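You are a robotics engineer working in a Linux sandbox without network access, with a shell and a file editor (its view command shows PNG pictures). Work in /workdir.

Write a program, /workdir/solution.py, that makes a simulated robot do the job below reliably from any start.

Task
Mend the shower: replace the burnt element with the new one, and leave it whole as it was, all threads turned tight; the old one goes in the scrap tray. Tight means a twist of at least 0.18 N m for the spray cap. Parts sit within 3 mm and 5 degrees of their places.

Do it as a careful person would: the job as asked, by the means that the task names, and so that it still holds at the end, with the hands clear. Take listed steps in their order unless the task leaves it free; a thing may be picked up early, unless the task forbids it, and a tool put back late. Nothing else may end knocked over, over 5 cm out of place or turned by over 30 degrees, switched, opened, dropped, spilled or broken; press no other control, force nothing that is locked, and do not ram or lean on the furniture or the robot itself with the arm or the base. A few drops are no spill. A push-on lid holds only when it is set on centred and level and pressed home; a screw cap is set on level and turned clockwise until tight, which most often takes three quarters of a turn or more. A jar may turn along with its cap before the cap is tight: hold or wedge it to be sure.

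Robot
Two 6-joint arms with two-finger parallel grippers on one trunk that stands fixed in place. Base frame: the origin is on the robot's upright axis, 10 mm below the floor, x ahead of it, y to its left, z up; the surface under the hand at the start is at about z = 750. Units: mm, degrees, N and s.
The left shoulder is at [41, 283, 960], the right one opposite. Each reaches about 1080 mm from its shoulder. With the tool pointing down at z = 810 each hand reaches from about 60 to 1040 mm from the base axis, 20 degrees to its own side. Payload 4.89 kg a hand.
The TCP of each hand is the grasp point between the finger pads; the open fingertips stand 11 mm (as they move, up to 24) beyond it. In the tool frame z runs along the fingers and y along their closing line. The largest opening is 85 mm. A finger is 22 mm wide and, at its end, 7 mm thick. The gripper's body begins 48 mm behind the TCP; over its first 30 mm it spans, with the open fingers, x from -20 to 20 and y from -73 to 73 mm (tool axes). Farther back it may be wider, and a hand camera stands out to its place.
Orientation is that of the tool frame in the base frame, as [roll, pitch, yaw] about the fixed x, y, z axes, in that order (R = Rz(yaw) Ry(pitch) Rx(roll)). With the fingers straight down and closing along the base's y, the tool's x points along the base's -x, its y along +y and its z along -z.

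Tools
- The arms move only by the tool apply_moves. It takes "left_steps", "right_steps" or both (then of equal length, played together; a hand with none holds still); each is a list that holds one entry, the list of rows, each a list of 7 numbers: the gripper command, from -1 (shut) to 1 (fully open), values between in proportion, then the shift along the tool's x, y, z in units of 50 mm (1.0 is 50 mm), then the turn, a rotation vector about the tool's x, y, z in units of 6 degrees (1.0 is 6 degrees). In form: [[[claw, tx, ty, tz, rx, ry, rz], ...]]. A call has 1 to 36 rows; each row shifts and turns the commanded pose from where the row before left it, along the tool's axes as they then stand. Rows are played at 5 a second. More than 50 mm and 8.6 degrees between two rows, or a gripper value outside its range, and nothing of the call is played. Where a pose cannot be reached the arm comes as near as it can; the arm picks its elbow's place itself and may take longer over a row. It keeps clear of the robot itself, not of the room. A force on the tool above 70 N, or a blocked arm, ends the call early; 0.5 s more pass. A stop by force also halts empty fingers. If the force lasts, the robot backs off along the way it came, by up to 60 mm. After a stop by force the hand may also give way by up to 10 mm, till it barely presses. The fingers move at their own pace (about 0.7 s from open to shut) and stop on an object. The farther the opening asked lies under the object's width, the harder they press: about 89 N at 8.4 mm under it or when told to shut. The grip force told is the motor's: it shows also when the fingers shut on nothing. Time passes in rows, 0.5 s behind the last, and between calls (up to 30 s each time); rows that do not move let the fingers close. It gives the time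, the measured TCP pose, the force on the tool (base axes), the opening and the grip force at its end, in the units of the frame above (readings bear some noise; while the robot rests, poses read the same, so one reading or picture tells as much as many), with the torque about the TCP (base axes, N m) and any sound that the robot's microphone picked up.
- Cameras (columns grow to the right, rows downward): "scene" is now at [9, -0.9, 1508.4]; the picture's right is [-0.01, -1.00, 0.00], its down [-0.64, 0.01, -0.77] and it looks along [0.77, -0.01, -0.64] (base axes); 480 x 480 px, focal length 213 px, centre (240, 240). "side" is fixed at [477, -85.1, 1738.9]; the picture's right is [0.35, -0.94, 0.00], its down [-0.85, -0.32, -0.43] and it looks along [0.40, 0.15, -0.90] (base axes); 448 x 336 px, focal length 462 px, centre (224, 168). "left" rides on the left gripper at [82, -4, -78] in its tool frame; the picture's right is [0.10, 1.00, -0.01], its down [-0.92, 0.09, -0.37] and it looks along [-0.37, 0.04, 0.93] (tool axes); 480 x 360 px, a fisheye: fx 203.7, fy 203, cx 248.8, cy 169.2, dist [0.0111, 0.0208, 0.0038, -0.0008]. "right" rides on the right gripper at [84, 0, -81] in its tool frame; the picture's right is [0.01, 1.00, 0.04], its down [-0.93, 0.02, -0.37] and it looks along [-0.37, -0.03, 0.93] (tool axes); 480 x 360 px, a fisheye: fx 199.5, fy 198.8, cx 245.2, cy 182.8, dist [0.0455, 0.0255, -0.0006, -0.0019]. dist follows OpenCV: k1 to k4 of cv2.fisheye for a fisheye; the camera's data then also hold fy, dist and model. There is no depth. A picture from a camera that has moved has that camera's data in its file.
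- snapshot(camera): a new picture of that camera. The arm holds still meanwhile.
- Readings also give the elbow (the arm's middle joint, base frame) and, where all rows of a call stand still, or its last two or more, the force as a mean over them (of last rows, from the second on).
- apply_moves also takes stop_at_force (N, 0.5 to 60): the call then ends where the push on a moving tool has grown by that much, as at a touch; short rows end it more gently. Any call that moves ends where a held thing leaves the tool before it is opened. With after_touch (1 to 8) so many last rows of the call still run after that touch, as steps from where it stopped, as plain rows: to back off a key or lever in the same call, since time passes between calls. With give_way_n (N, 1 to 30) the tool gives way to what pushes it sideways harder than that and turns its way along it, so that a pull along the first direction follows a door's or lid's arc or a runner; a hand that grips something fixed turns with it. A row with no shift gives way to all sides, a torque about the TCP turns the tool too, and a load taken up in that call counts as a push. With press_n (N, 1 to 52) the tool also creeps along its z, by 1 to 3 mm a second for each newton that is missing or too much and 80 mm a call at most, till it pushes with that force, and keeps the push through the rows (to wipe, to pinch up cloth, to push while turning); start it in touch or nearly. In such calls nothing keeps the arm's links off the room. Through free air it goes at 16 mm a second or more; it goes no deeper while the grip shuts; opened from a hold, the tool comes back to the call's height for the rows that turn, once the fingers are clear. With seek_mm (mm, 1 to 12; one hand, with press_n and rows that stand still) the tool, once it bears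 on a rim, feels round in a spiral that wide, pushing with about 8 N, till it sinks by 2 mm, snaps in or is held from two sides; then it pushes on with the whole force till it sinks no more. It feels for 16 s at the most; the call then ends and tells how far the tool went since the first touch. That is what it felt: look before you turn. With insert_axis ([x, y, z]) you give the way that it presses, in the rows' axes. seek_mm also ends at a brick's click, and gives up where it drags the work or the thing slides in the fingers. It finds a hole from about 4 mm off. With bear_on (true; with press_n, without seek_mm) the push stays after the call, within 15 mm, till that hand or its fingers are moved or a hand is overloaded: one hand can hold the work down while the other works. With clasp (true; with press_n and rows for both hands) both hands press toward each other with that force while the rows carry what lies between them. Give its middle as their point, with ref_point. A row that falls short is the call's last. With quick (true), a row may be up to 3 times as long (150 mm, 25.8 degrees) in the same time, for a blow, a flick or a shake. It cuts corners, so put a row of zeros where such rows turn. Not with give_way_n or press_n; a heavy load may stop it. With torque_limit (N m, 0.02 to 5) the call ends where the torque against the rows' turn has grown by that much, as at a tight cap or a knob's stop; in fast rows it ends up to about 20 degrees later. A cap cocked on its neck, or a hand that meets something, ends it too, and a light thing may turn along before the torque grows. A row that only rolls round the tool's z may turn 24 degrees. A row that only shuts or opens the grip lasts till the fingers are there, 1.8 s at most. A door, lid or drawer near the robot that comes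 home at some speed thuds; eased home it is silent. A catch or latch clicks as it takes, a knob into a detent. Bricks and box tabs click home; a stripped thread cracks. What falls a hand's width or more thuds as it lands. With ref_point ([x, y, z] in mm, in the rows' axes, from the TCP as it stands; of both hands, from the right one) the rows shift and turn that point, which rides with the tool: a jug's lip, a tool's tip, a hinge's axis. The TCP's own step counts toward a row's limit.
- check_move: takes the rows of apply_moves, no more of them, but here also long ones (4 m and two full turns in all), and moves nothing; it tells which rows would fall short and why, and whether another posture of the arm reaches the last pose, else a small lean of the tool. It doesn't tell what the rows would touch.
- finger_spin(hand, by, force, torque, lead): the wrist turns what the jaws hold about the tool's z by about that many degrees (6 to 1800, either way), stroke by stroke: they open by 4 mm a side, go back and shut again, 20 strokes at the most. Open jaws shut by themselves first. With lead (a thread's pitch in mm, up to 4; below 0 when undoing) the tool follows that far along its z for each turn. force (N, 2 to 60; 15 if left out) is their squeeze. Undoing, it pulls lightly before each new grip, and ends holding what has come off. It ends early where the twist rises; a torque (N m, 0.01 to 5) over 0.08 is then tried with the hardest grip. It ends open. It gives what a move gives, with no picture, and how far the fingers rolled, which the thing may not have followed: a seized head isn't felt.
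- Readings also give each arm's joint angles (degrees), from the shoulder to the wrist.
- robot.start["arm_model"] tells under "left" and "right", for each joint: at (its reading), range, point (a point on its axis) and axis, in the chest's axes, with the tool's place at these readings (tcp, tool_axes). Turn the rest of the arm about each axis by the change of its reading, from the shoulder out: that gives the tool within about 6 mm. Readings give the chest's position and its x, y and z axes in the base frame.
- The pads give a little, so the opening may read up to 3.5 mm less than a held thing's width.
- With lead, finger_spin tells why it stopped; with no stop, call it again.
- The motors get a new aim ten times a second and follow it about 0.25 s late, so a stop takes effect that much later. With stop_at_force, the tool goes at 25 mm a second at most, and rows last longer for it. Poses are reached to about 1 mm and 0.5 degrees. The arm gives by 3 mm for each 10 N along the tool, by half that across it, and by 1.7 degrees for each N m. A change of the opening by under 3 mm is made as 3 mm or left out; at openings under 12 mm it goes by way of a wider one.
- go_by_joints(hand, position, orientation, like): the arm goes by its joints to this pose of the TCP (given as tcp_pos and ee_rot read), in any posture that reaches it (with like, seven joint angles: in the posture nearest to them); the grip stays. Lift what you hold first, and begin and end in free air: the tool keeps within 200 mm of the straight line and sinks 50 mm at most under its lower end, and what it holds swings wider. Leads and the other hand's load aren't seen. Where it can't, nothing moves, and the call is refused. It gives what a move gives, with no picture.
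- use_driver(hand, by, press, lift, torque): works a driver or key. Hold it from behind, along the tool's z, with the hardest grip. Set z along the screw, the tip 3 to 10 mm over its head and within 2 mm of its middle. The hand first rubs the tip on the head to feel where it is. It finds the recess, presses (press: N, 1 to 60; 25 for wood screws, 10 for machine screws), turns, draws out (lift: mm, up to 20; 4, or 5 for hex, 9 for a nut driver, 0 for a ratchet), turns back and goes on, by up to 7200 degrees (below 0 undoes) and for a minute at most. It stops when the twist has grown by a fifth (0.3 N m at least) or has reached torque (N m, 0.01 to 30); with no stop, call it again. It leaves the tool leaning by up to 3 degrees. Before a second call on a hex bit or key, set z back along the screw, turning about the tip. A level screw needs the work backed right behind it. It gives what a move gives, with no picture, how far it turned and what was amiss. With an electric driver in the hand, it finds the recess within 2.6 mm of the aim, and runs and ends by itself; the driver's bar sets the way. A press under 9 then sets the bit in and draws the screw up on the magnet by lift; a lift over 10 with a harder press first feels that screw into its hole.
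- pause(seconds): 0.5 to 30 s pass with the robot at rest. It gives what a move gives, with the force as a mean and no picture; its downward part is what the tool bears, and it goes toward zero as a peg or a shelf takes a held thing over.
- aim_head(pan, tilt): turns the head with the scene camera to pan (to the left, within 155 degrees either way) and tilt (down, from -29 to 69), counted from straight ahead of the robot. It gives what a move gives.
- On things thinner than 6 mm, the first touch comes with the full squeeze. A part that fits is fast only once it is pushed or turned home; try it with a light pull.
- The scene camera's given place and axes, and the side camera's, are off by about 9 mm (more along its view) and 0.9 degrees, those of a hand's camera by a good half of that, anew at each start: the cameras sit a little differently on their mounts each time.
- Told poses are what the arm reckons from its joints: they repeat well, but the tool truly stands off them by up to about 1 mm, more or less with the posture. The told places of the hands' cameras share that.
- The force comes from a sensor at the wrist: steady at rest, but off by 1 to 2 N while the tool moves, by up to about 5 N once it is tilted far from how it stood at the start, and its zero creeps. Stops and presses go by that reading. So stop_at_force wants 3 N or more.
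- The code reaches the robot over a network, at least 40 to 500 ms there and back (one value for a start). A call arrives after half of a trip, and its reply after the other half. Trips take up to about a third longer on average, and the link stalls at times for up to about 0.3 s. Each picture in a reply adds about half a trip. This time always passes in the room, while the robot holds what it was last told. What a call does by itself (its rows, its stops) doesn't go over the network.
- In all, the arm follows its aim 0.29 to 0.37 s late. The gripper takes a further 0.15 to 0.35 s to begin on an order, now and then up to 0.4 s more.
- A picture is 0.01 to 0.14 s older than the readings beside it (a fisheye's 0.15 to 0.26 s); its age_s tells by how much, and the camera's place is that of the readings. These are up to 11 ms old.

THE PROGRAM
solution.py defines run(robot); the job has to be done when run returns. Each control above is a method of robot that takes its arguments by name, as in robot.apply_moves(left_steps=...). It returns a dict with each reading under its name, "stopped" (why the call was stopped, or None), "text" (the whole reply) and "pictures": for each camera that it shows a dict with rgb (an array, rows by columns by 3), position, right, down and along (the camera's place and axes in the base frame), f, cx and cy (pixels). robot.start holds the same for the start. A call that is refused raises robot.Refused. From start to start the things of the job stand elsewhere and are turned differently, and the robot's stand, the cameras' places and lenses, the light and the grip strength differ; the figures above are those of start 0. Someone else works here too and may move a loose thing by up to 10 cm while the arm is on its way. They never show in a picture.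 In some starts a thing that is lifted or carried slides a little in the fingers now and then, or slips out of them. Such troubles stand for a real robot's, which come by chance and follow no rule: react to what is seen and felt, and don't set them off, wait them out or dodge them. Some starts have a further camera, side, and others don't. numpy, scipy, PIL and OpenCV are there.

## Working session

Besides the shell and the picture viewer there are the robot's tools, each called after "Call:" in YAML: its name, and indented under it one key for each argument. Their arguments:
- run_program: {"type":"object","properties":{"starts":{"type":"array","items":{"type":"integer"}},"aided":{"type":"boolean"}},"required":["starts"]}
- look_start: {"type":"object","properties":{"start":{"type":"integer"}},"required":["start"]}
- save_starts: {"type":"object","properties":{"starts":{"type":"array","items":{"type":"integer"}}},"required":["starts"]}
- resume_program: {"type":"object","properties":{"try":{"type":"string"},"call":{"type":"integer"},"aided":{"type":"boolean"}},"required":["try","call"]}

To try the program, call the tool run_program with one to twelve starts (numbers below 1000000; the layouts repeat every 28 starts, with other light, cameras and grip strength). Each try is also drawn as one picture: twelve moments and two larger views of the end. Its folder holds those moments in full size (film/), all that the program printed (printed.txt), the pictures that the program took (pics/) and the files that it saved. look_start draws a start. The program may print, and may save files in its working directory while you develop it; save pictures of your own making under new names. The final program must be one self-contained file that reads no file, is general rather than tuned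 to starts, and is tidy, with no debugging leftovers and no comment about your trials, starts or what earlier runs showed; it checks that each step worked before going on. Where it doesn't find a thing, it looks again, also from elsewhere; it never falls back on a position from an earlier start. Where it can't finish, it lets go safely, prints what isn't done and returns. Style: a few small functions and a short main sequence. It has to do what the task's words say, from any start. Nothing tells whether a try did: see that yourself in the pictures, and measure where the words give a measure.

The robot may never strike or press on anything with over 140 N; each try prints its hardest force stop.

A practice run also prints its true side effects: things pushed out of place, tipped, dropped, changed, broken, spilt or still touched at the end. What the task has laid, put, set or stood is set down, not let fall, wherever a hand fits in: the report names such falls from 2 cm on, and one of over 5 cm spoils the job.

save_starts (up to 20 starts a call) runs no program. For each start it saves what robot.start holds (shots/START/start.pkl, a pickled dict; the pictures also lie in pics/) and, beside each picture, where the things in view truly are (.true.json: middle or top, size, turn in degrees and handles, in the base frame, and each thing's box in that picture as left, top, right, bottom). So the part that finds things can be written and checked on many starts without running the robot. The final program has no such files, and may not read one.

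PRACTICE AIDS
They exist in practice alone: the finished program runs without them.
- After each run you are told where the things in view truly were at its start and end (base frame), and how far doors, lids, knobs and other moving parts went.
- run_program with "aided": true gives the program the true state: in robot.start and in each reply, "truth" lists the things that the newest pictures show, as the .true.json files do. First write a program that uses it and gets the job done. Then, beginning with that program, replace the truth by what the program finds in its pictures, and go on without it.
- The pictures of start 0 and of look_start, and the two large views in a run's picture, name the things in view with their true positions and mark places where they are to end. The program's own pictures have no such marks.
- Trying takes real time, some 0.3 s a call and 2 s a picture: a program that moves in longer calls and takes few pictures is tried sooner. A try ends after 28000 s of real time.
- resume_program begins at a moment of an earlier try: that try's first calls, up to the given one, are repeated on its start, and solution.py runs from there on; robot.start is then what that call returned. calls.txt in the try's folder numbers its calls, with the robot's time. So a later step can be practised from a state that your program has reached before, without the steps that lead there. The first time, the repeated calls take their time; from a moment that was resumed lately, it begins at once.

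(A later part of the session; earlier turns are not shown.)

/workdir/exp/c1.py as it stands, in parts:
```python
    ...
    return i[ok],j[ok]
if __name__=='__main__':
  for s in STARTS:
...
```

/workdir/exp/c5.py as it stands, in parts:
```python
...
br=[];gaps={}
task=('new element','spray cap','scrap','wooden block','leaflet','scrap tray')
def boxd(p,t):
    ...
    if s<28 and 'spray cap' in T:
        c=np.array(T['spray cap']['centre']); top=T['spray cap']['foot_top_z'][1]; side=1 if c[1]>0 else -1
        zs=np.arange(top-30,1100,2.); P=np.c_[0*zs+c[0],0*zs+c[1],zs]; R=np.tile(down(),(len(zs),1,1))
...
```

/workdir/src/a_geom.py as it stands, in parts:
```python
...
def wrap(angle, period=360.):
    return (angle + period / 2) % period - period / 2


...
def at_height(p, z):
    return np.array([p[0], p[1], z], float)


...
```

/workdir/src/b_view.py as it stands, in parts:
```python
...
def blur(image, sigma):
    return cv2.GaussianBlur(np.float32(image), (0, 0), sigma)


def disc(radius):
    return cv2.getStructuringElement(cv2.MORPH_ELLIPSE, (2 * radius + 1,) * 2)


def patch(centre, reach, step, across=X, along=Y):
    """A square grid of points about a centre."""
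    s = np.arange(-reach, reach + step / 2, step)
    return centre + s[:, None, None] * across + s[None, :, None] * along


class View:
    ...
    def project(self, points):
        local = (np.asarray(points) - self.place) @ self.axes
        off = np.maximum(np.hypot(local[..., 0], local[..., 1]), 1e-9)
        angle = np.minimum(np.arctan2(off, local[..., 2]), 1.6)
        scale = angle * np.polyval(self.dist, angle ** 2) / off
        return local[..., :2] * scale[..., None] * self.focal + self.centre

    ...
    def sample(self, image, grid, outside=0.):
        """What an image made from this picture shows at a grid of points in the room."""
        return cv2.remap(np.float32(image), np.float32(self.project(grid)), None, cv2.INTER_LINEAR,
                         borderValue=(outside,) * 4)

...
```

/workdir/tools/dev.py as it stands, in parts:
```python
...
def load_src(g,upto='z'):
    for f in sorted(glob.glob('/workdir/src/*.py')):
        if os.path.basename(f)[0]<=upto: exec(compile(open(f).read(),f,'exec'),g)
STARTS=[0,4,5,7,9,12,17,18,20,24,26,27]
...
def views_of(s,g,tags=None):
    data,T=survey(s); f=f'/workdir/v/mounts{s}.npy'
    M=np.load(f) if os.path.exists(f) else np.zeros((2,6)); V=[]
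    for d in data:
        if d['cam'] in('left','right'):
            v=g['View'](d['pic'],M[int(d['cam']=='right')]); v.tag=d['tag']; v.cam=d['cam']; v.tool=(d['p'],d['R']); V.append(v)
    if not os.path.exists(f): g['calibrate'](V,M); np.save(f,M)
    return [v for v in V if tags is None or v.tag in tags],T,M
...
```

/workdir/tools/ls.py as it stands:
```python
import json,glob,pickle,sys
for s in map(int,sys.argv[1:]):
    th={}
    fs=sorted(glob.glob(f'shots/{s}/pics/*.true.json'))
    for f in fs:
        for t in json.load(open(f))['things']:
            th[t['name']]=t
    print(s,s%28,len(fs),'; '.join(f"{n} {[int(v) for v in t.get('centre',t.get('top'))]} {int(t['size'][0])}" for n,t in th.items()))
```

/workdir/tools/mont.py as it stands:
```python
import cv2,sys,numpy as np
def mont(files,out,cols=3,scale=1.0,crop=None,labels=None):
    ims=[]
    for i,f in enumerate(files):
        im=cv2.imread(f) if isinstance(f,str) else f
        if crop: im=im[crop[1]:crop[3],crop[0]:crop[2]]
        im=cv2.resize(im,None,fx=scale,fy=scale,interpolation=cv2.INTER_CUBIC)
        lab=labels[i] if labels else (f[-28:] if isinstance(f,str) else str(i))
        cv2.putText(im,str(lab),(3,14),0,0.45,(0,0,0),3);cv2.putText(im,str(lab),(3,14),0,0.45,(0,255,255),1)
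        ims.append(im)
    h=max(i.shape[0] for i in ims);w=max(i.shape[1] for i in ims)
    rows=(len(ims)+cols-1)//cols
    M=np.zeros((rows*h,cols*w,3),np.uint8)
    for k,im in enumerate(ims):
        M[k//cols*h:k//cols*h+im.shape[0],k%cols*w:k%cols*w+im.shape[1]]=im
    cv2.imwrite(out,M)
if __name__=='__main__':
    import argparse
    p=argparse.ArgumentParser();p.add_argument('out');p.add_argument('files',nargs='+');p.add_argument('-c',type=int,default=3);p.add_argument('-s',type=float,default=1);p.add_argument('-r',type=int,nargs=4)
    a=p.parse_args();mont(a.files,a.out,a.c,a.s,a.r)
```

View /workdir/v/a.png

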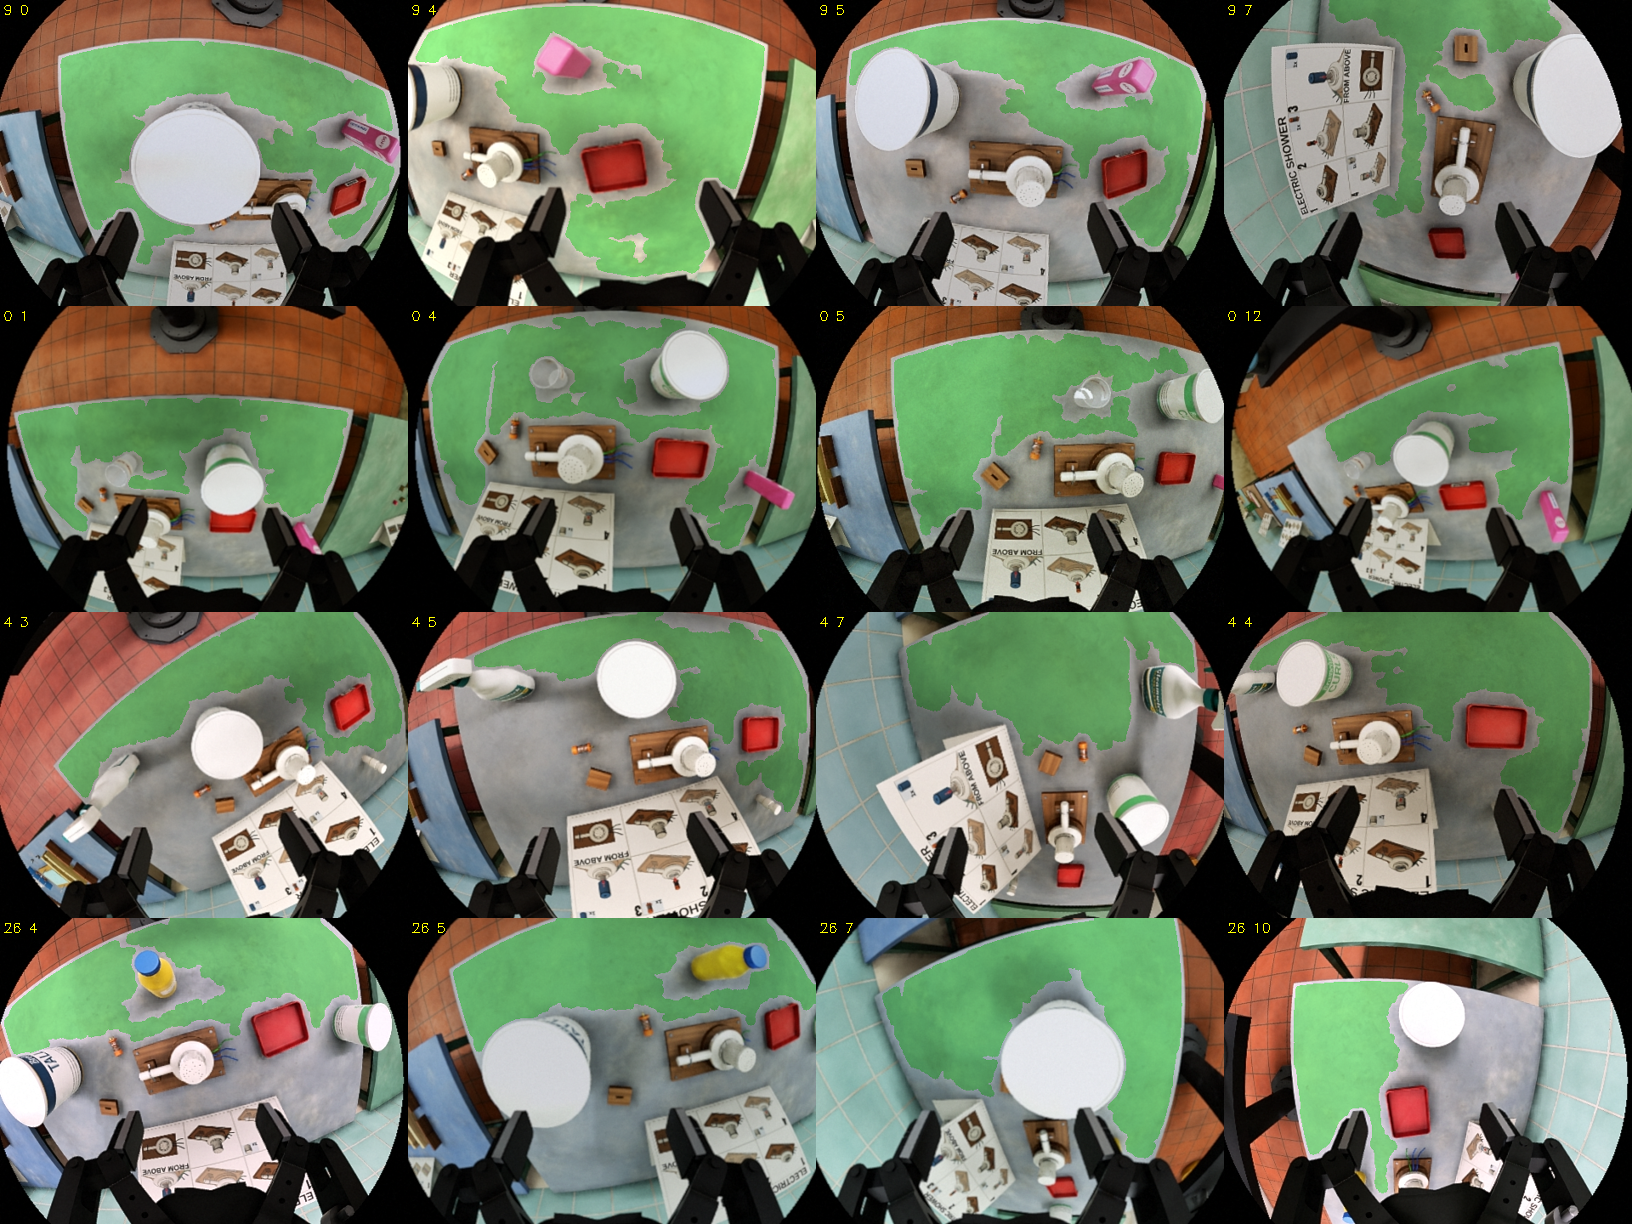

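```bash
cd /workdir; cat > exp/c6.py <<'E'
import sys; sys.path.insert(0,'tools')
from dev import *
load_src(globals(),'b')
def smooth_parts(v,G):
    L=np.log(np.float32(v.rgb)+10); fine=blur(L,1.1)-blur(L,3)
    slope=norm([cv2.Sobel(fine,-1,1,0),cv2.Sobel(fine,-1,0,1)],axis=0).max(2)/8
    core=patch(np.array([750,0,G[0,0,2]]),240,8,X,2*Y); ok=v.sample(v.lit,core)>.99
    d=blur(L,1.5)-np.median(v.sample(L,core)[ok],0); tint=norm(d-d.mean(2,keepdims=True),axis=2)
    grain=np.median(v.sample(slope,core)[ok])
    lab,n=ndimage.label(slope>max(.007,2.8*grain),np.ones((3,3)))
    edge=np.isin(lab,np.unique(lab[slope>max(.014,5.5*grain)]))
    smooth=~edge&(tint<.16)&v.lit&(v.grey<250)
    lab,n=ndimage.label(cv2.erode(np.uint8(smooth),disc(3)))
    return cv2.dilate(np.uint16(lab),disc(3)),grain
def bare_all(V,z):
    G=patch(np.array([800,0,z]),800,4)[90:-70]
    labs=[];tex=[];ol=[]
    for v in V:
        lab,gr=smooth_parts(v,G); labs.append(lab)
        ok=(v.sample(lab>0,G)>.99)&(norm(G-v.place,axis=-1)<900); o=v.sample(np.log(blur(v.grey,.8)+10),G)*ok
        t=blur(o,1)/(blur(ok,1)+1e-6)-blur(o,3)/(blur(ok,3)+1e-6)
        tex.append(np.tanh(t/.015)*ok); ol.append(np.rint(v.sample(lab,G)*ok).astype(int))
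    tot=np.sum(tex,0); out=[]
    for lab,t,o in zip(labs,tex,ol):
        rest=tot-t; S=lambda w: np.bincount(o.ravel(),w.ravel(),lab.max()+1)
        c=S(t*rest)/np.sqrt(S(t*t)*S(rest*rest)+1e-9); n=S(np.ones_like(t))
        c[0]=-1; out.append((c[lab],n[lab]))
    return out
if __name__=='__main__':
  ims=[];lab=[]
  for s,ii in ((9,(0,4,5,7)),(0,(1,4,5,12)),(4,(3,5,7,4)),(26,(4,5,7,10))):
    V,T,M=views_of(s,globals()); z=T['leaflet']['foot_top_z'][0]; B=bare_all(V,z)
    for i in ii:
        c,n=B[i]; k=(c>.3+3/np.sqrt(n+1)); im=V[i].rgb[:,:,::-1].copy(); im[k]=im[k]*[.6,1,.6]; r=~k&(c>-1); im[r]=im[r]*[.6,.6,1]
        for val in np.unique(c[(n>300)&(c>-1)]):
            y,x=np.unravel_index(cv2.distanceTransform(np.uint8(c==val),2,3).argmax(),c.shape); cv2.putText(im,'%.2f'%val,(x-15,y+5),0,.45,(0,0,0),1)
        ims.append(im); lab.append(f'{s} {i}')
  mont(ims,'v/a.png',4,.85,None,lab)
E
python3 exp/c6.py
```

```text
(no output)
```

View /workdir/v/a.png

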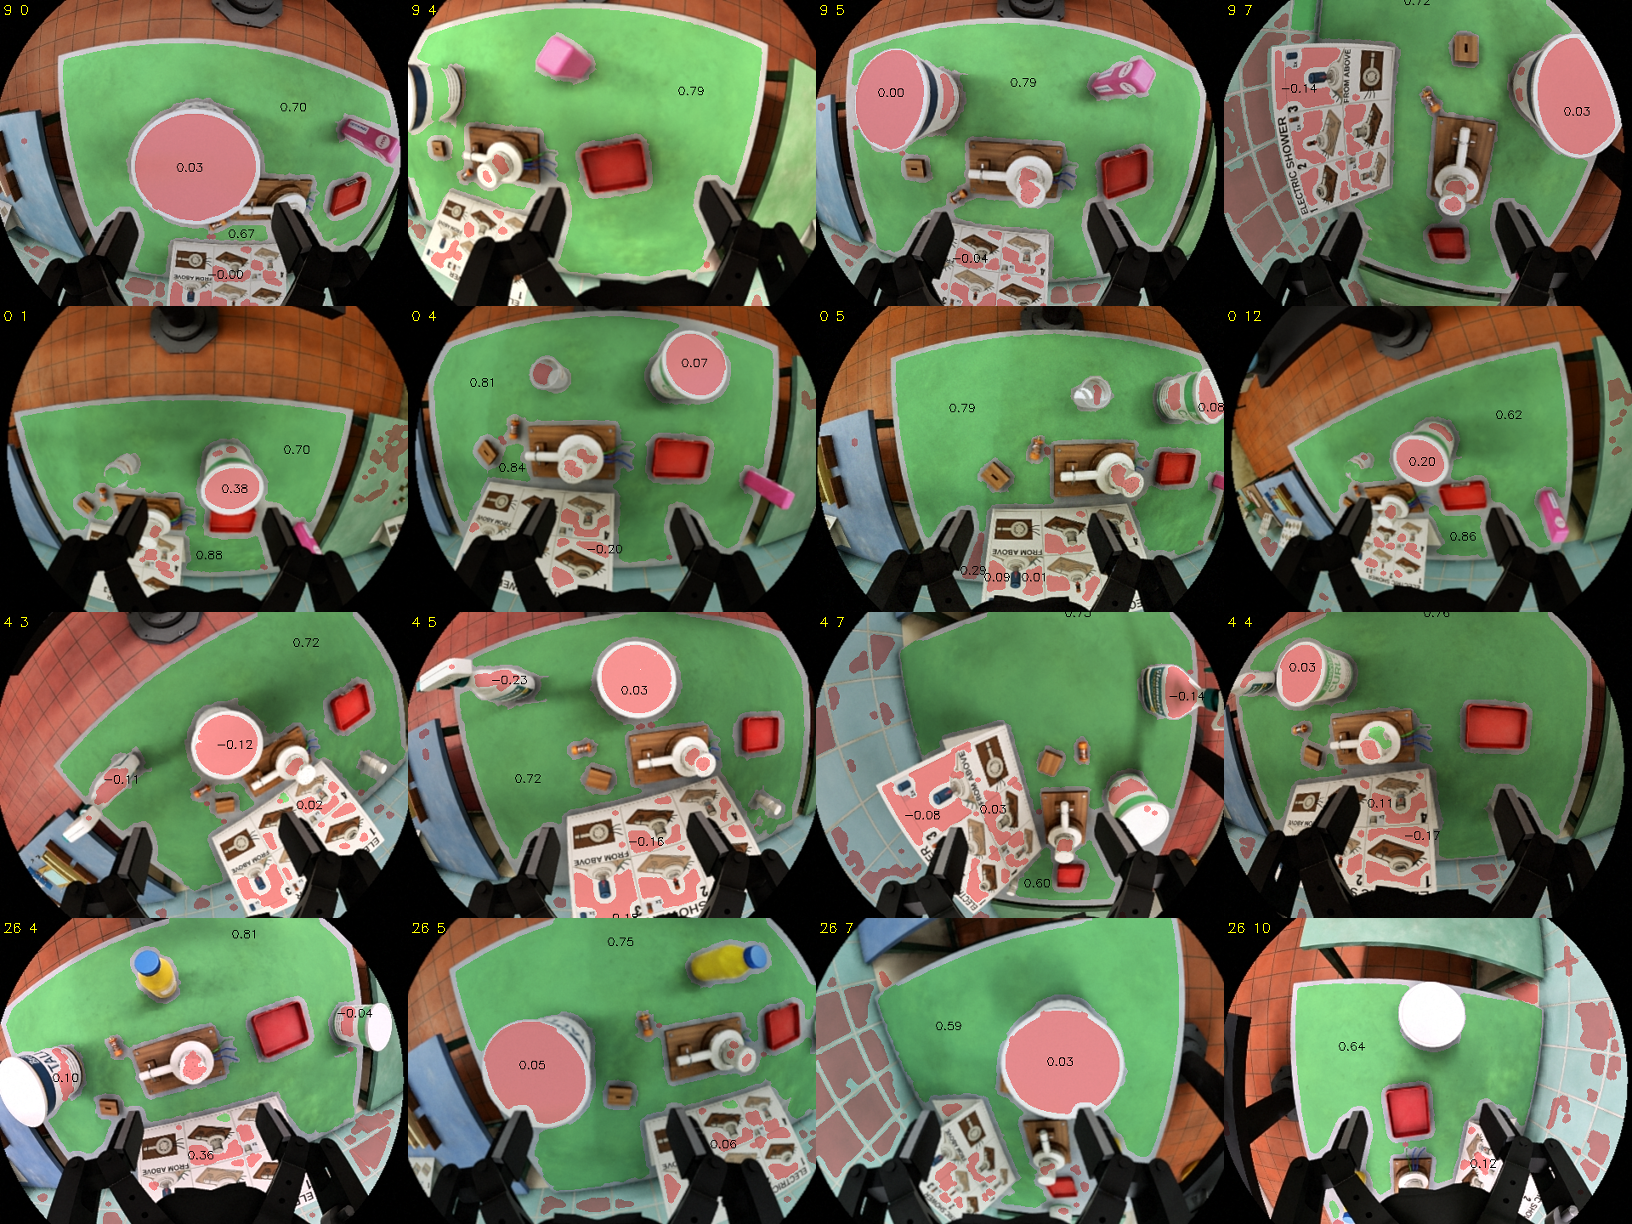

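```bash
cd /workdir; cat > src/c_table.py <<'E'


# ---------------------------------------------------------------- the table and what stands on it

TALLEST = 290.


def grain(view, grid, within):
    """The fine texture that a view shows on a plane, inside a mask."""
    ok = (view.sample(within, grid) > .99) & (norm(grid - view.place, axis=-1) < 900)
    shade = view.sample(np.log(blur(view.grey, .8) + 10), grid) * ok
    fine, coarse = (blur(shade, s) / (blur(ok, s) + 1e-6) for s in (1, 3))
    return np.tanh((fine - coarse) / .015) * ok


def plain_regions(view, table):
    """Numbers the regions of a picture that have the table's tint and no sharp edge in them."""
    shade = np.log(np.float32(view.rgb) + 10)
    fine = blur(shade, 1.1) - blur(shade, 3)
    slope = norm([cv2.Sobel(fine, -1, 1, 0), cv2.Sobel(fine, -1, 0, 1)], axis=0).max(2) / 8
    middle = patch(np.array([750, 0, table]), 240, 8, X, 2 * Y)
    seen = view.sample(view.lit, middle) > .99
    tint = (blur(shade, 1.5) - np.median(view.sample(shade, middle)[seen], axis=0)).std(2)
    faint = max(.007, 2.8 * np.median(view.sample(slope, middle)[seen]))
    edge = ndimage.binary_propagation(slope > 2 * faint, np.ones((3, 3)), slope > faint)
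    plain = np.uint8(~edge & (tint < .09) & view.lit & (view.grey < 250))
    return cv2.dilate(np.uint16(ndimage.label(cv2.erode(plain, disc(4)))[0]), disc(4))


def table_height(views, guess):
    """The height of the plane on which the textures of all views fall together."""
    plain = [plain_regions(view, guess) > 0 for view in views]

    def agreement(z):
        grid = patch(np.array([750, 0, z]), 450, 5)
        grains = np.array([grain(view, grid, mask) for view, mask in zip(views, plain)])
        return np.sum(grains.sum(0) ** 2) / np.sum(grains ** 2)

    for step in (8, 2, .5):
        guess = max(guess + step * np.arange(-5, 6), key=agreement)
    return guess


def bare_table(views, table):
    """For each view, the pixels that show the bare table top."""
    grid = patch(np.array([800, 0, table]), 800, 4)[90:-70]
    regions = [plain_regions(view, table) for view in views]
    grains = [grain(view, grid, r > 0) for view, r in zip(views, regions)]
    for view, region, own in zip(views, regions, grains):
        rest, number = sum(grains) - own, np.int32(np.rint(view.sample(region, grid)) * (own != 0)).ravel()
        both, a, b, size = (np.bincount(number, w.ravel(), region.max() + 1) + 1e-9
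                            for w in (own * rest, own ** 2, rest ** 2, own != 0))
        yield (both / np.sqrt(a * b) > .42 + 3 / np.sqrt(size))[region]


class Relief:
    """A height map of the table: whatever no picture sees the bare top through is solid."""

    def __init__(self, views, table):
        self.table = table
        self.cells = patch(np.array([800, 0, table]), 800, 10)[30:-30]
        layers = np.concatenate([self.cells + h * Z for h in np.arange(0, TALLEST, 10)])
        through = seen = 0
        for view, bare in zip(views, bare_table(views, table)):
            marks = view.sample(np.dstack([bare, view.lit & (view.grey < 250)]), layers)
            marks = marks.reshape(-1, *self.cells.shape[:2], 2)
            through, seen = through + marks[..., 0], seen + marks[..., 1]
        solid = through < np.clip(.2 * seen, .9, 1.9)
        top = cv2.convexHull(cv2.findNonZero(np.uint8(ndimage.binary_opening(~solid[0], iterations=2))))
        self.inland = 10 * ndimage.distance_transform_edt(cv2.fillConvexPoly(np.uint8(0 * solid[0]), top, 1))
        layer = solid[0] & (self.inland > 40)
        self.height = np.zeros(layer.shape)
        for k in range(len(solid)):
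            layer = solid[k] & (layer if k % 3 else ndimage.binary_dilation(layer))
            self.height[layer] = 10 * k + 10
        self.doubt = (through[0] < .4 * seen[0])
E
cat > exp/c7.py <<'E'
import sys; sys.path.insert(0,'tools')
from dev import *
load_src(globals(),'c')
ims=[]
for s in STARTS:
    V,T,M=views_of(s,globals(),('start','survey')); t0=time.time()
    z=table_height(V,745.); t1=time.time(); r=Relief(V,z)
    im=cv2.applyColorMap(np.uint8(r.height*.85),cv2.COLORMAP_TURBO); im[r.inland<1]=0; im[(r.height==0)&r.doubt&(r.inland>0)]=(90,90,90)
    im=cv2.resize(im,None,fx=3,fy=3,interpolation=0); o=[]
    for n,t in T.items():
        if 'centre' not in t: continue
        c=np.array(t['centre']); px=(c[:2]-r.cells[0,0,:2])/10*3+1
        B=cv2.boxPoints(((px[0],px[1]),(t['size'][0]*.3,t['size'][1]*.3),t['yaw']))[:,::-1]; cv2.polylines(im,[np.int32(B)],True,(255,255,255),1)
        near=norm(r.cells[...,:2]-c[:2],axis=-1)<min(t['size'][:2])/2
        if near.any() and t['size'][2]>60: o.append('%s %d/%d..%d'%(n[:9],t['foot_top_z'][1]-z,r.height[near].min(),r.height[near].max()))
    print(s,'dz %.1f'%(z-T['leaflet']['foot_top_z'][0]),'%.1f %.1fs'%(t1-t0,time.time()-t1),o)
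    ims.append(im[::-1,::-1].copy())
mont(ims,'v/a.png',3,1,None,STARTS)
E
python3 exp/c7.py
```

```text
0 dz 0.5 2.2 1.1s ['spray cap 137/160..250', 'hair crea 150/160..290', 'citric ac 89/0..30', 'leaflet 261/260..290', 'cotton pa 184/200..240']
4 dz 0.5 2.4 1.1s ['spray bot 269/270..290', 'hair crea 150/170..290', 'leaflet 283/290..290', 'glued pip 109/150..180']
5 dz 3.0 2.3 1.1s ['citric ac 87/0..150', 'hand torc 164/190..290', 'leaflet 277/240..290']
7 dz 0.5 2.3 1.1s ['citric ac 90/0..20', 'leaflet 245/230..290']
9 dz 0.5 2.3 1.1s ['spray cap 131/150..220', 'tallow tu 190/200..290', 'cotton pa 184/200..230', 'leaflet 244/270..290']
12 dz 0.5 2.4 1.1s ['spray cap 139/170..230', 'hand soap 254/190..290', 'leaflet 266/290..290']
17 dz 0.0 2.3 1.0s ['new eleme 31/40..50', 'spray cap 145/130..190', 'citric ac 91/0..0', 'cotton pa 185/200..220', 'leaflet 254/250..290']
18 dz 2.5 2.4 1.1s ['leaflet 281/290..290', 'tallow tu 188/290..290']
20 dz 2.0 2.4 1.2s ['spray cap 139/160..240', 'dish soap 193/180..280', 'cotton pa 183/210..240', 'citric ac 88/110..220', 'leaflet 251/290..290']
24 dz 0.0 2.3 1.0s ['spray cap 142/160..290', 'hand torc 167/170..220', 'cotton pa 185/190..290', 'leaflet 284/290..290']
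26 dz 2.5 2.2 1.0s ['dish soap 192/170..240', 'hair crea 148/160..290', 'tallow tu 188/0..290', 'leaflet 281/290..290']
27 dz -0.5 2.2 1.0s ['leaflet 271/290..290', 'cotton pa 185/290..290']
```

View /workdir/v/a.png

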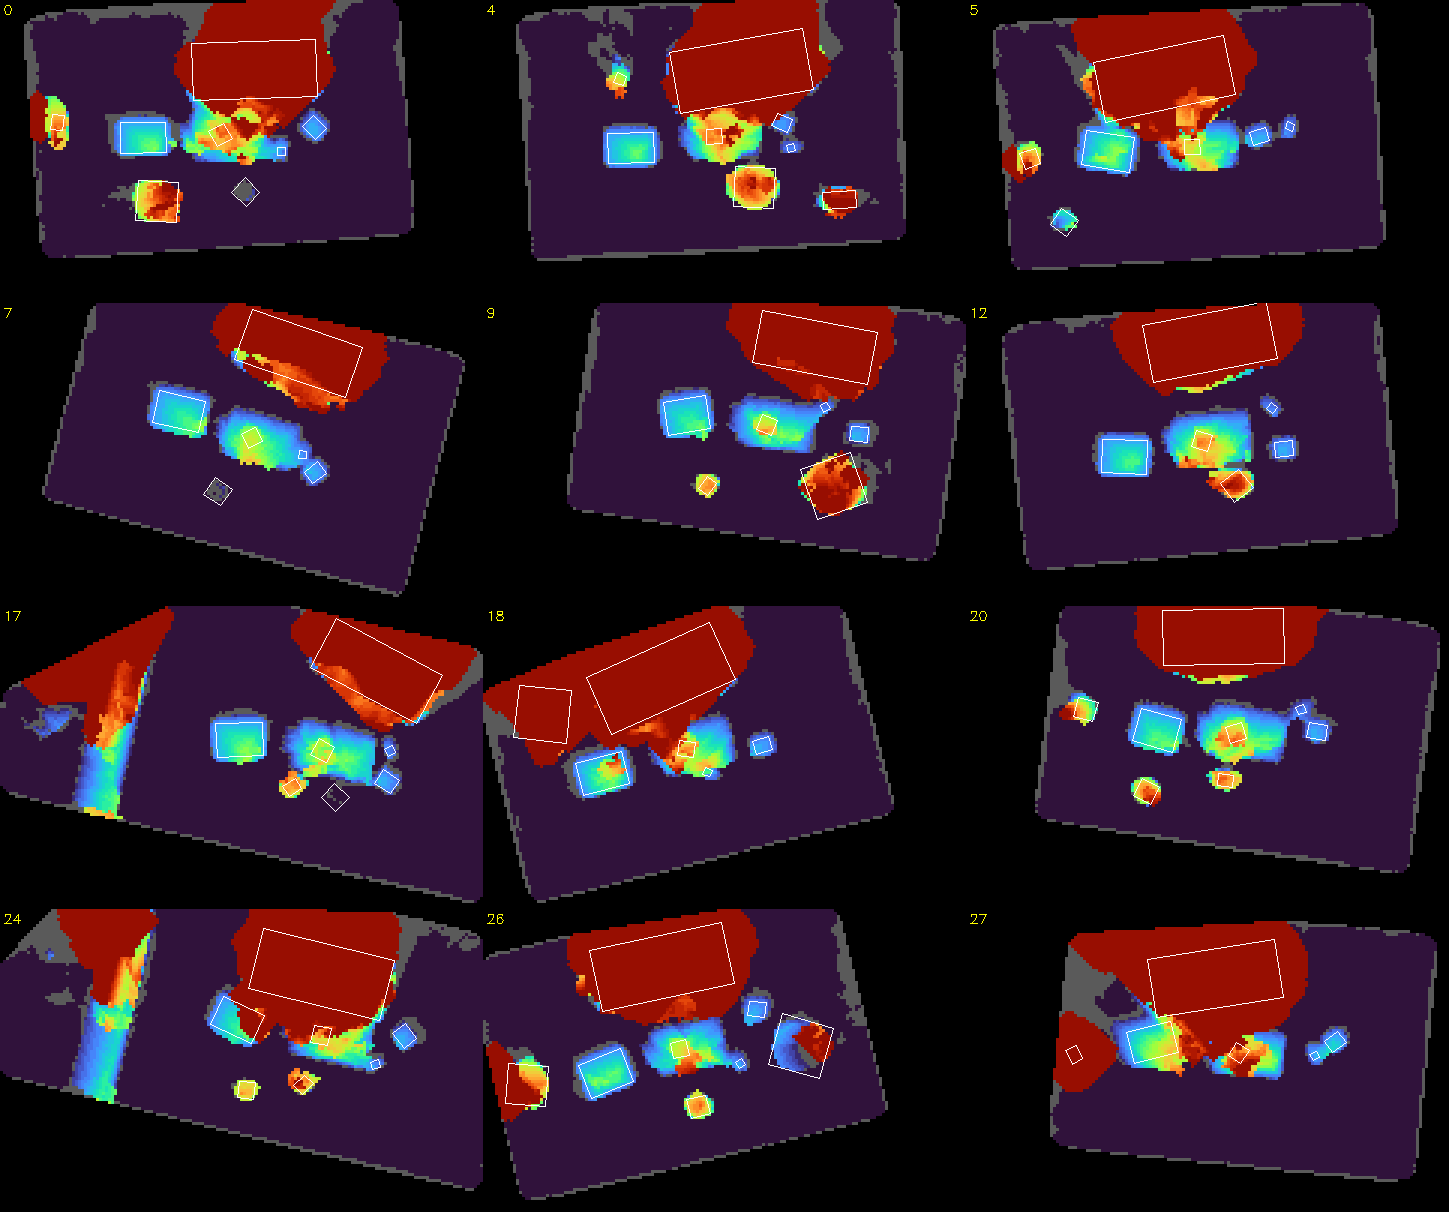

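```bash
cd /workdir
cat > exp/c8.py <<'E'
import sys; sys.path.insert(0,'tools')
from dev import *
load_src(globals(),'c')
ims=[];lab=[]
for s in STARTS:
    V,T,M=views_of(s,globals()); z=T['leaflet']['foot_top_z'][0]
    e=np.array(T['new element']['centre']); t=np.array(T['scrap']['top']); b=np.array(T['wooden block']['centre'])
    v=V[16]; mid=patch(np.array([750,0,z]),240,8,X,2*Y); seen=v.sample(v.lit,mid)>.99; white=np.median(v.sample(v.rgb,mid)[seen],0)
    hsv=cv2.cvtColor(np.float32(v.rgb/white),cv2.COLOR_RGB2HSV); hsv[...,0]=wrap(hsv[...,0])
    def st(p,r,top=False):
        a=v.sample(hsv,patch(p,r,1)).reshape(-1,3); a=a[a[:,1]>.35]
        if top: a=a[np.argsort(a[:,1]*a[:,2])[-300:]]
        return np.median(a,0)
    c=np.array(T['spray cap']['centre'])
    print(s,white,'el',st(e,30,1),'tray',st(t,30),'block',st(b,20,1),'board',st(at_height(c,z+12),70,1))
    for i in (16,5):
        u=V[i].project(e).astype(int); im=cv2.getRectSubPix(V[i].rgb[:,:,::-1].copy(),(64,64),tuple(map(float,u))); ims.append(im); lab.append(f'{s} {i}')
mont(ims,'v/a.png',8,3,None,lab)
E
python3 exp/c8.py
```

```text
0 [141.82 139.49 129.51] el [28.09  0.86  1.34] tray [5.15 0.83 1.38] block [30.47  0.65  1.1 ] board [28.74  0.64  0.98]
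4 [115.38 104.13  96.34] el [27.23  0.82  1.16] tray [5.29 0.75 1.53] block [32.28  0.6   1.25] board [30.92  0.57  1.18]
5 [145.32 149.52 137.54] el [26.6   0.87  1.54] tray [5.63 0.81 1.75] block [29.51  0.67  1.29] board [28.28  0.64  1.22]
7 [169.83 161.91 147.88] el [31.98  0.87  1.18] tray [11.34  0.85  1.24] block [37.18  0.57  1.08] board [34.69  0.59  1.01]
9 [157.55 147.52 143.18] el [27.41  0.7   1.01] tray [5.19 0.71 1.1 ] block [32.61  0.52  0.9 ] board [31.28  0.49  0.93]
12 [145.44 150.9  145.04] el [26.55  0.71  1.25] tray [4.37 0.75 1.49] block [31.85  0.52  1.11] board [27.88  0.58  1.04]
17 [194.73 181.32 170.72] el [21.49  0.78  1.02] tray [-0.81  0.68  1.29] block [31.57  0.55  1.02] board [29.85  0.52  0.99]
18 [140.82 139.24 153.61] el [29.7   0.79  1.4 ] tray [3.34 0.77 1.36] block [31.    0.58  1.15] board [28.42  0.62  1.  ]
20 [137.59 119.71 102.94] el [26.08  0.83  1.16] tray [7.78 0.86 1.65] block [34.16  0.71  1.23] board [34.7   0.62  1.33]
24 [170.13 169.84 166.75] el [30.61  0.78  1.28] tray [3.62 0.74 1.28] block [29.42  0.61  0.84] board [29.94  0.53  1.01]
26 [183.   171.81 175.93] el [27.37  0.61  1.34] tray [-0.73  0.67  1.33] block [28.31  0.55  1.09] board [26.14  0.51  0.99]
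27 [139.74 144.58 143.34] el [19.26  0.7   1.22] tray [-4.09  0.75  1.35] block [24.69  0.6   0.9 ] board [24.65  0.52  1.13]
```

View /workdir/v/a.png

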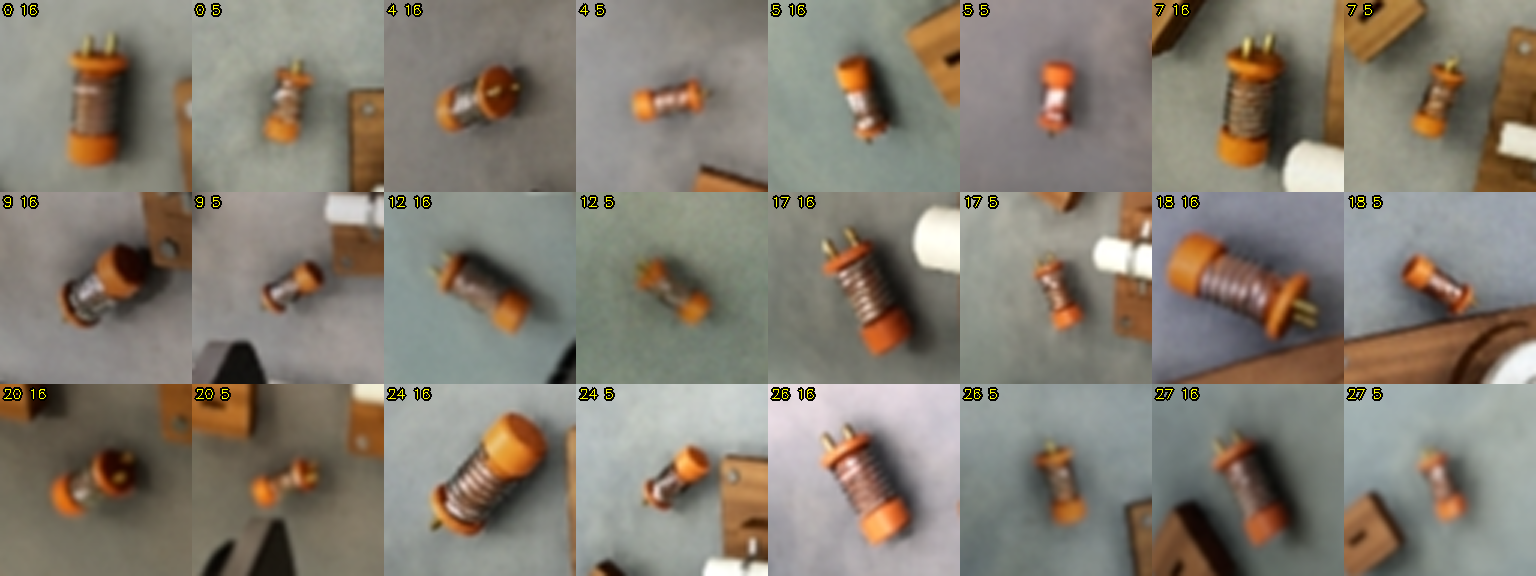

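```bash
cd /workdir; for r in 003 004 005 006 008 009 010 011; do echo $r $(ls runs/${r}_start3/pics | grep png | tr '\n' ' ' | sed 's/.png//g'); done; python3 tools/ls.py 9 | grep -i element; python3 tools/mont.py v/a.png $(ls runs/00[456]_start3/pics/*left.png | grep -v 000_ | head -30) -c 6 -s 1.0 -r 110 100 390 340
```

```text
003 000_left 000_right 000_scene 000_side 002_right 004_right 007_right 009_right 012_right 016_right 018_right 021_right 024_right 025_side
004 031_left 037_left 039_left 041_left 045_left 048_left 052_left 054_left 055_right
005 062_left 065_left 067_left 069_left 080_left 082_left 083_right 090_left 092_left 094_left 096_left 098_left 101_left
006 107_left 120_left 122_left 123_right 127_right 129_left 130_side 132_right 133_left 134_scene 138_left 144_left 146_left 148_left 150_left 152_left 156_left
008 158_left 167_right 169_right 174_left 175_right 179_left 180_right 181_scene 185_left 186_right 188_right 191_left 194_left
009 196_left 199_left 281_left 291_left
010 293_left 300_left 303_left 309_left 318_left 337_left 346_left 348_left 354_left 359_left 364_left 370_left 375_left
011 376_left 401_left
9 9 4 new element [959, -334, 756] 25; spray cap [901, -140, 845] 54; scrap [931, 127, 748] 135; dish soap bottle [741, -331, 841] 64; cotton pad pack [696, 58, 836] 50; wooden block [869, -448, 753] 59
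```

View /workdir/v/a.png

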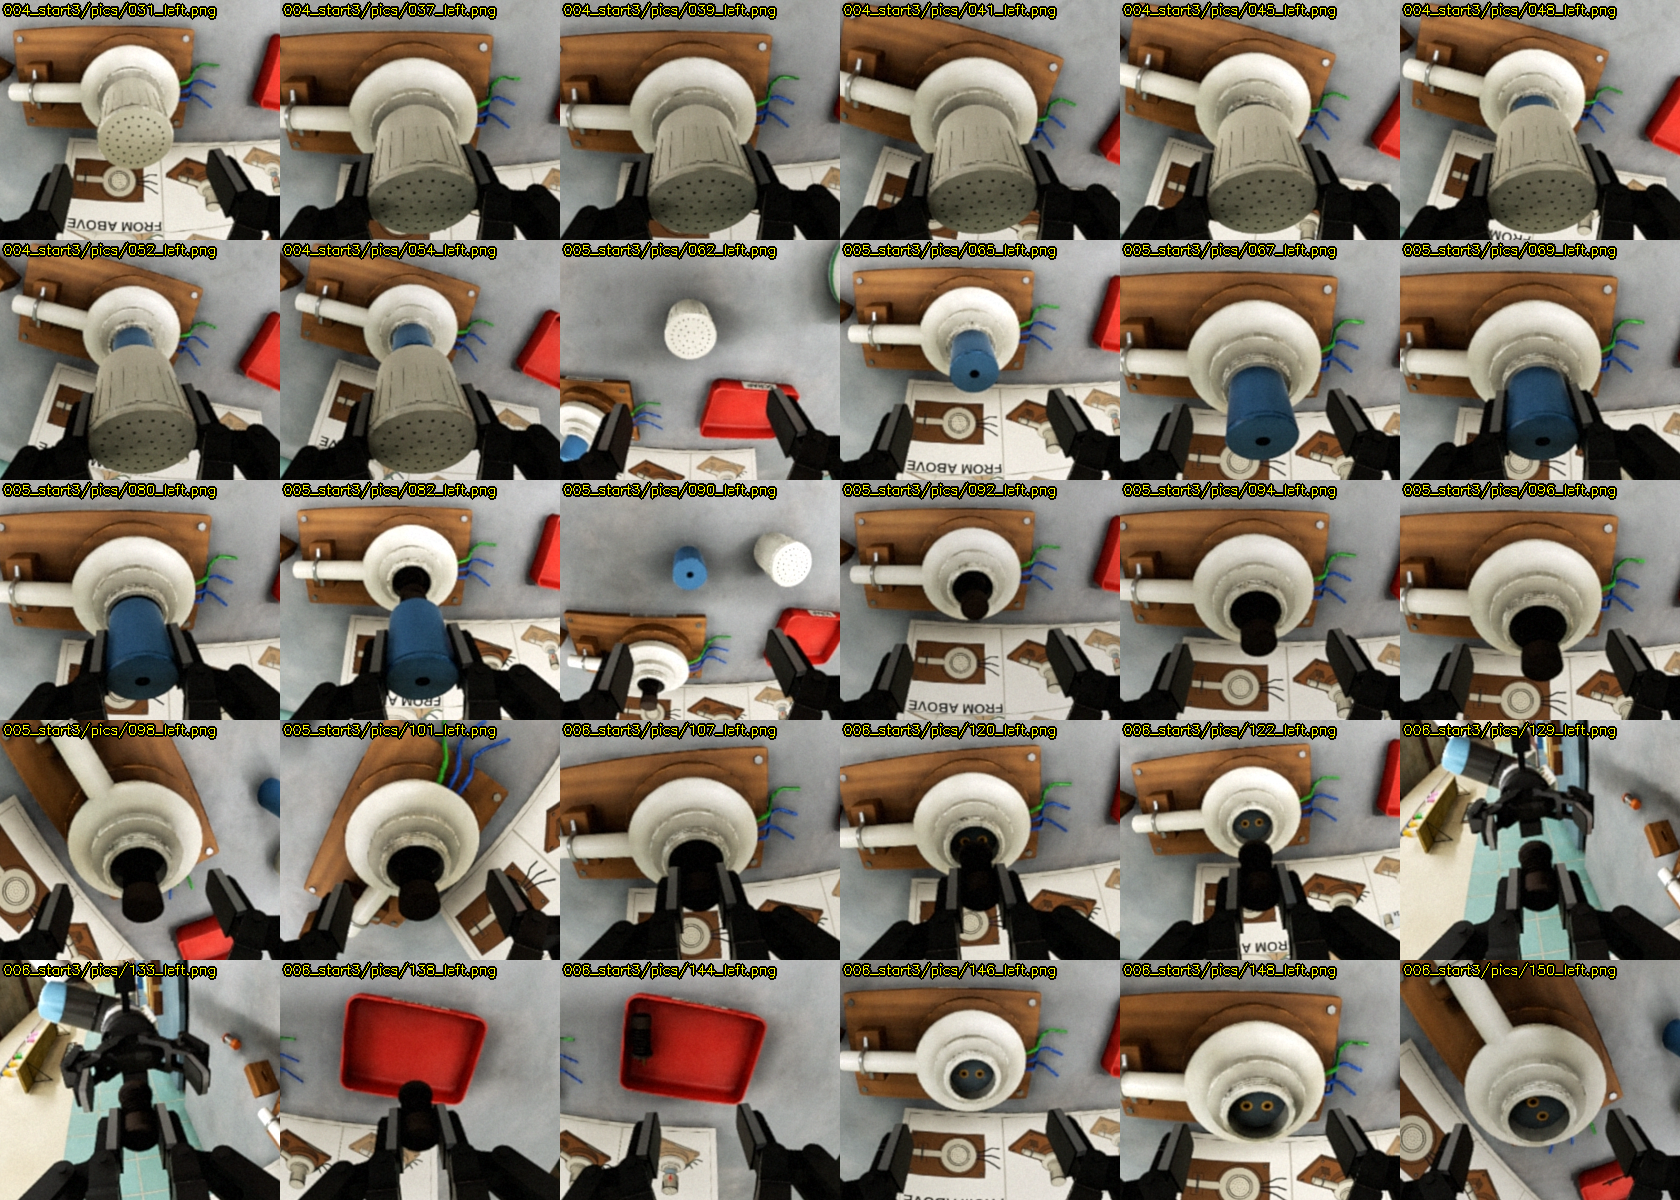

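```bash
cd /workdir; cat > exp/c9.py <<'E'
import sys; sys.path.insert(0,'tools')
from dev import *
load_src(globals(),'c')
ims=[];lab=[]
for s in STARTS:
    V,T,M=views_of(s,globals()); c=at_height(T['spray cap']['centre'],T['spray cap']['foot_top_z'][1])
    G=patch(c,35,.25); o=np.mean([v.sample(v.rgb,G) for v in V[16:]],0)
    d=np.mean([v.sample(np.log(blur(v.grey,2.5)+5)-np.log(blur(v.grey,.8)+5),G) for v in V[16:]],0)
    pk=(d==ndimage.maximum_filter(d,13))&(d>.04)&(norm(G-c,axis=-1)<T['spray cap']['size'][0]/2-2); P=G[pk]-c; m=P.mean(0); r=np.sort(norm(P-m,axis=1))
    gr=np.split(r,np.where(np.diff(r)>2)[0]+1)
    z=T['leaflet']['foot_top_z'][0]
    print(s,T['spray cap']['size'],T['new element']['size'],T['new element']['tilt'],'top',c[2]-z,'off',m[:2],[(len(g),round(float(g.mean()),1)) for g in gr])
    ims.append(np.uint8(o[:,:,::-1]).copy()); lab.append(s)
mont(ims,'v/a.png',6,.8,None,lab)
E
python3 exp/c9.py
```

```text
0 [57.0, 57.0, 64.0] [27.0, 27.0, 59.0] 92 top 138.0 off [ 0.2 -0.8] [(6, 6.3), (12, 13.4), (24, 20.7)]
4 [51.0, 51.0, 57.0] [24.0, 24.0, 53.0] 92 top 124.0 off [ 0.32 -0.33] [(6, 5.5), (12, 12.1), (24, 18.5)]
5 [51.0, 51.0, 57.0] [24.0, 24.0, 53.0] 92 top 125.0 off [1.68 0.49] [(7, 5.6), (53, 16.3), (1, 24.9)]
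7 [52.0, 52.0, 58.0] [24.0, 24.0, 54.0] 92 top 129.0 off [-0.38 -0.35] [(6, 5.6), (12, 12.2), (24, 18.8)]
9 [54.0, 54.0, 61.0] [25.0, 25.0, 56.0] 92 top 132.0 off [0.5  0.11] [(6, 5.9), (12, 12.8), (24, 19.6)]
12 [56.0, 56.0, 63.0] [27.0, 27.0, 58.0] 92 top 140.0 off [ 0.74 -0.37] [(6, 6.1), (12, 13.3), (24, 20.4)]
17 [59.0, 59.0, 67.0] [28.0, 28.0, 61.0] 92 top 145.0 off [1.09 0.41] [(6, 6.5), (12, 14.0), (24, 21.6)]
18 [53.0, 53.0, 59.0] [25.0, 25.0, 55.0] 92 top 130.0 off [-0.04  0.42] [(6, 5.7), (12, 12.4), (24, 19.2)]
20 [57.0, 57.0, 65.0] [27.0, 27.0, 59.0] 92 top 141.0 off [1.29 0.79] [(6, 6.2), (12, 13.7), (24, 20.9)]
24 [58.0, 58.0, 66.0] [27.0, 27.0, 60.0] 92 top 142.0 off [-1.42 -0.29] [(6, 6.4), (12, 13.7), (24, 21.0)]
26 [52.0, 52.0, 59.0] [25.0, 25.0, 54.0] 92 top 129.0 off [1.04 0.04] [(6, 6.0), (14, 12.6), (28, 19.5)]
27 [51.0, 51.0, 58.0] [24.0, 24.0, 53.0] 92 top 127.0 off [ 0.86 -0.3 ] [(6, 5.6), (12, 12.2), (24, 18.6)]
```

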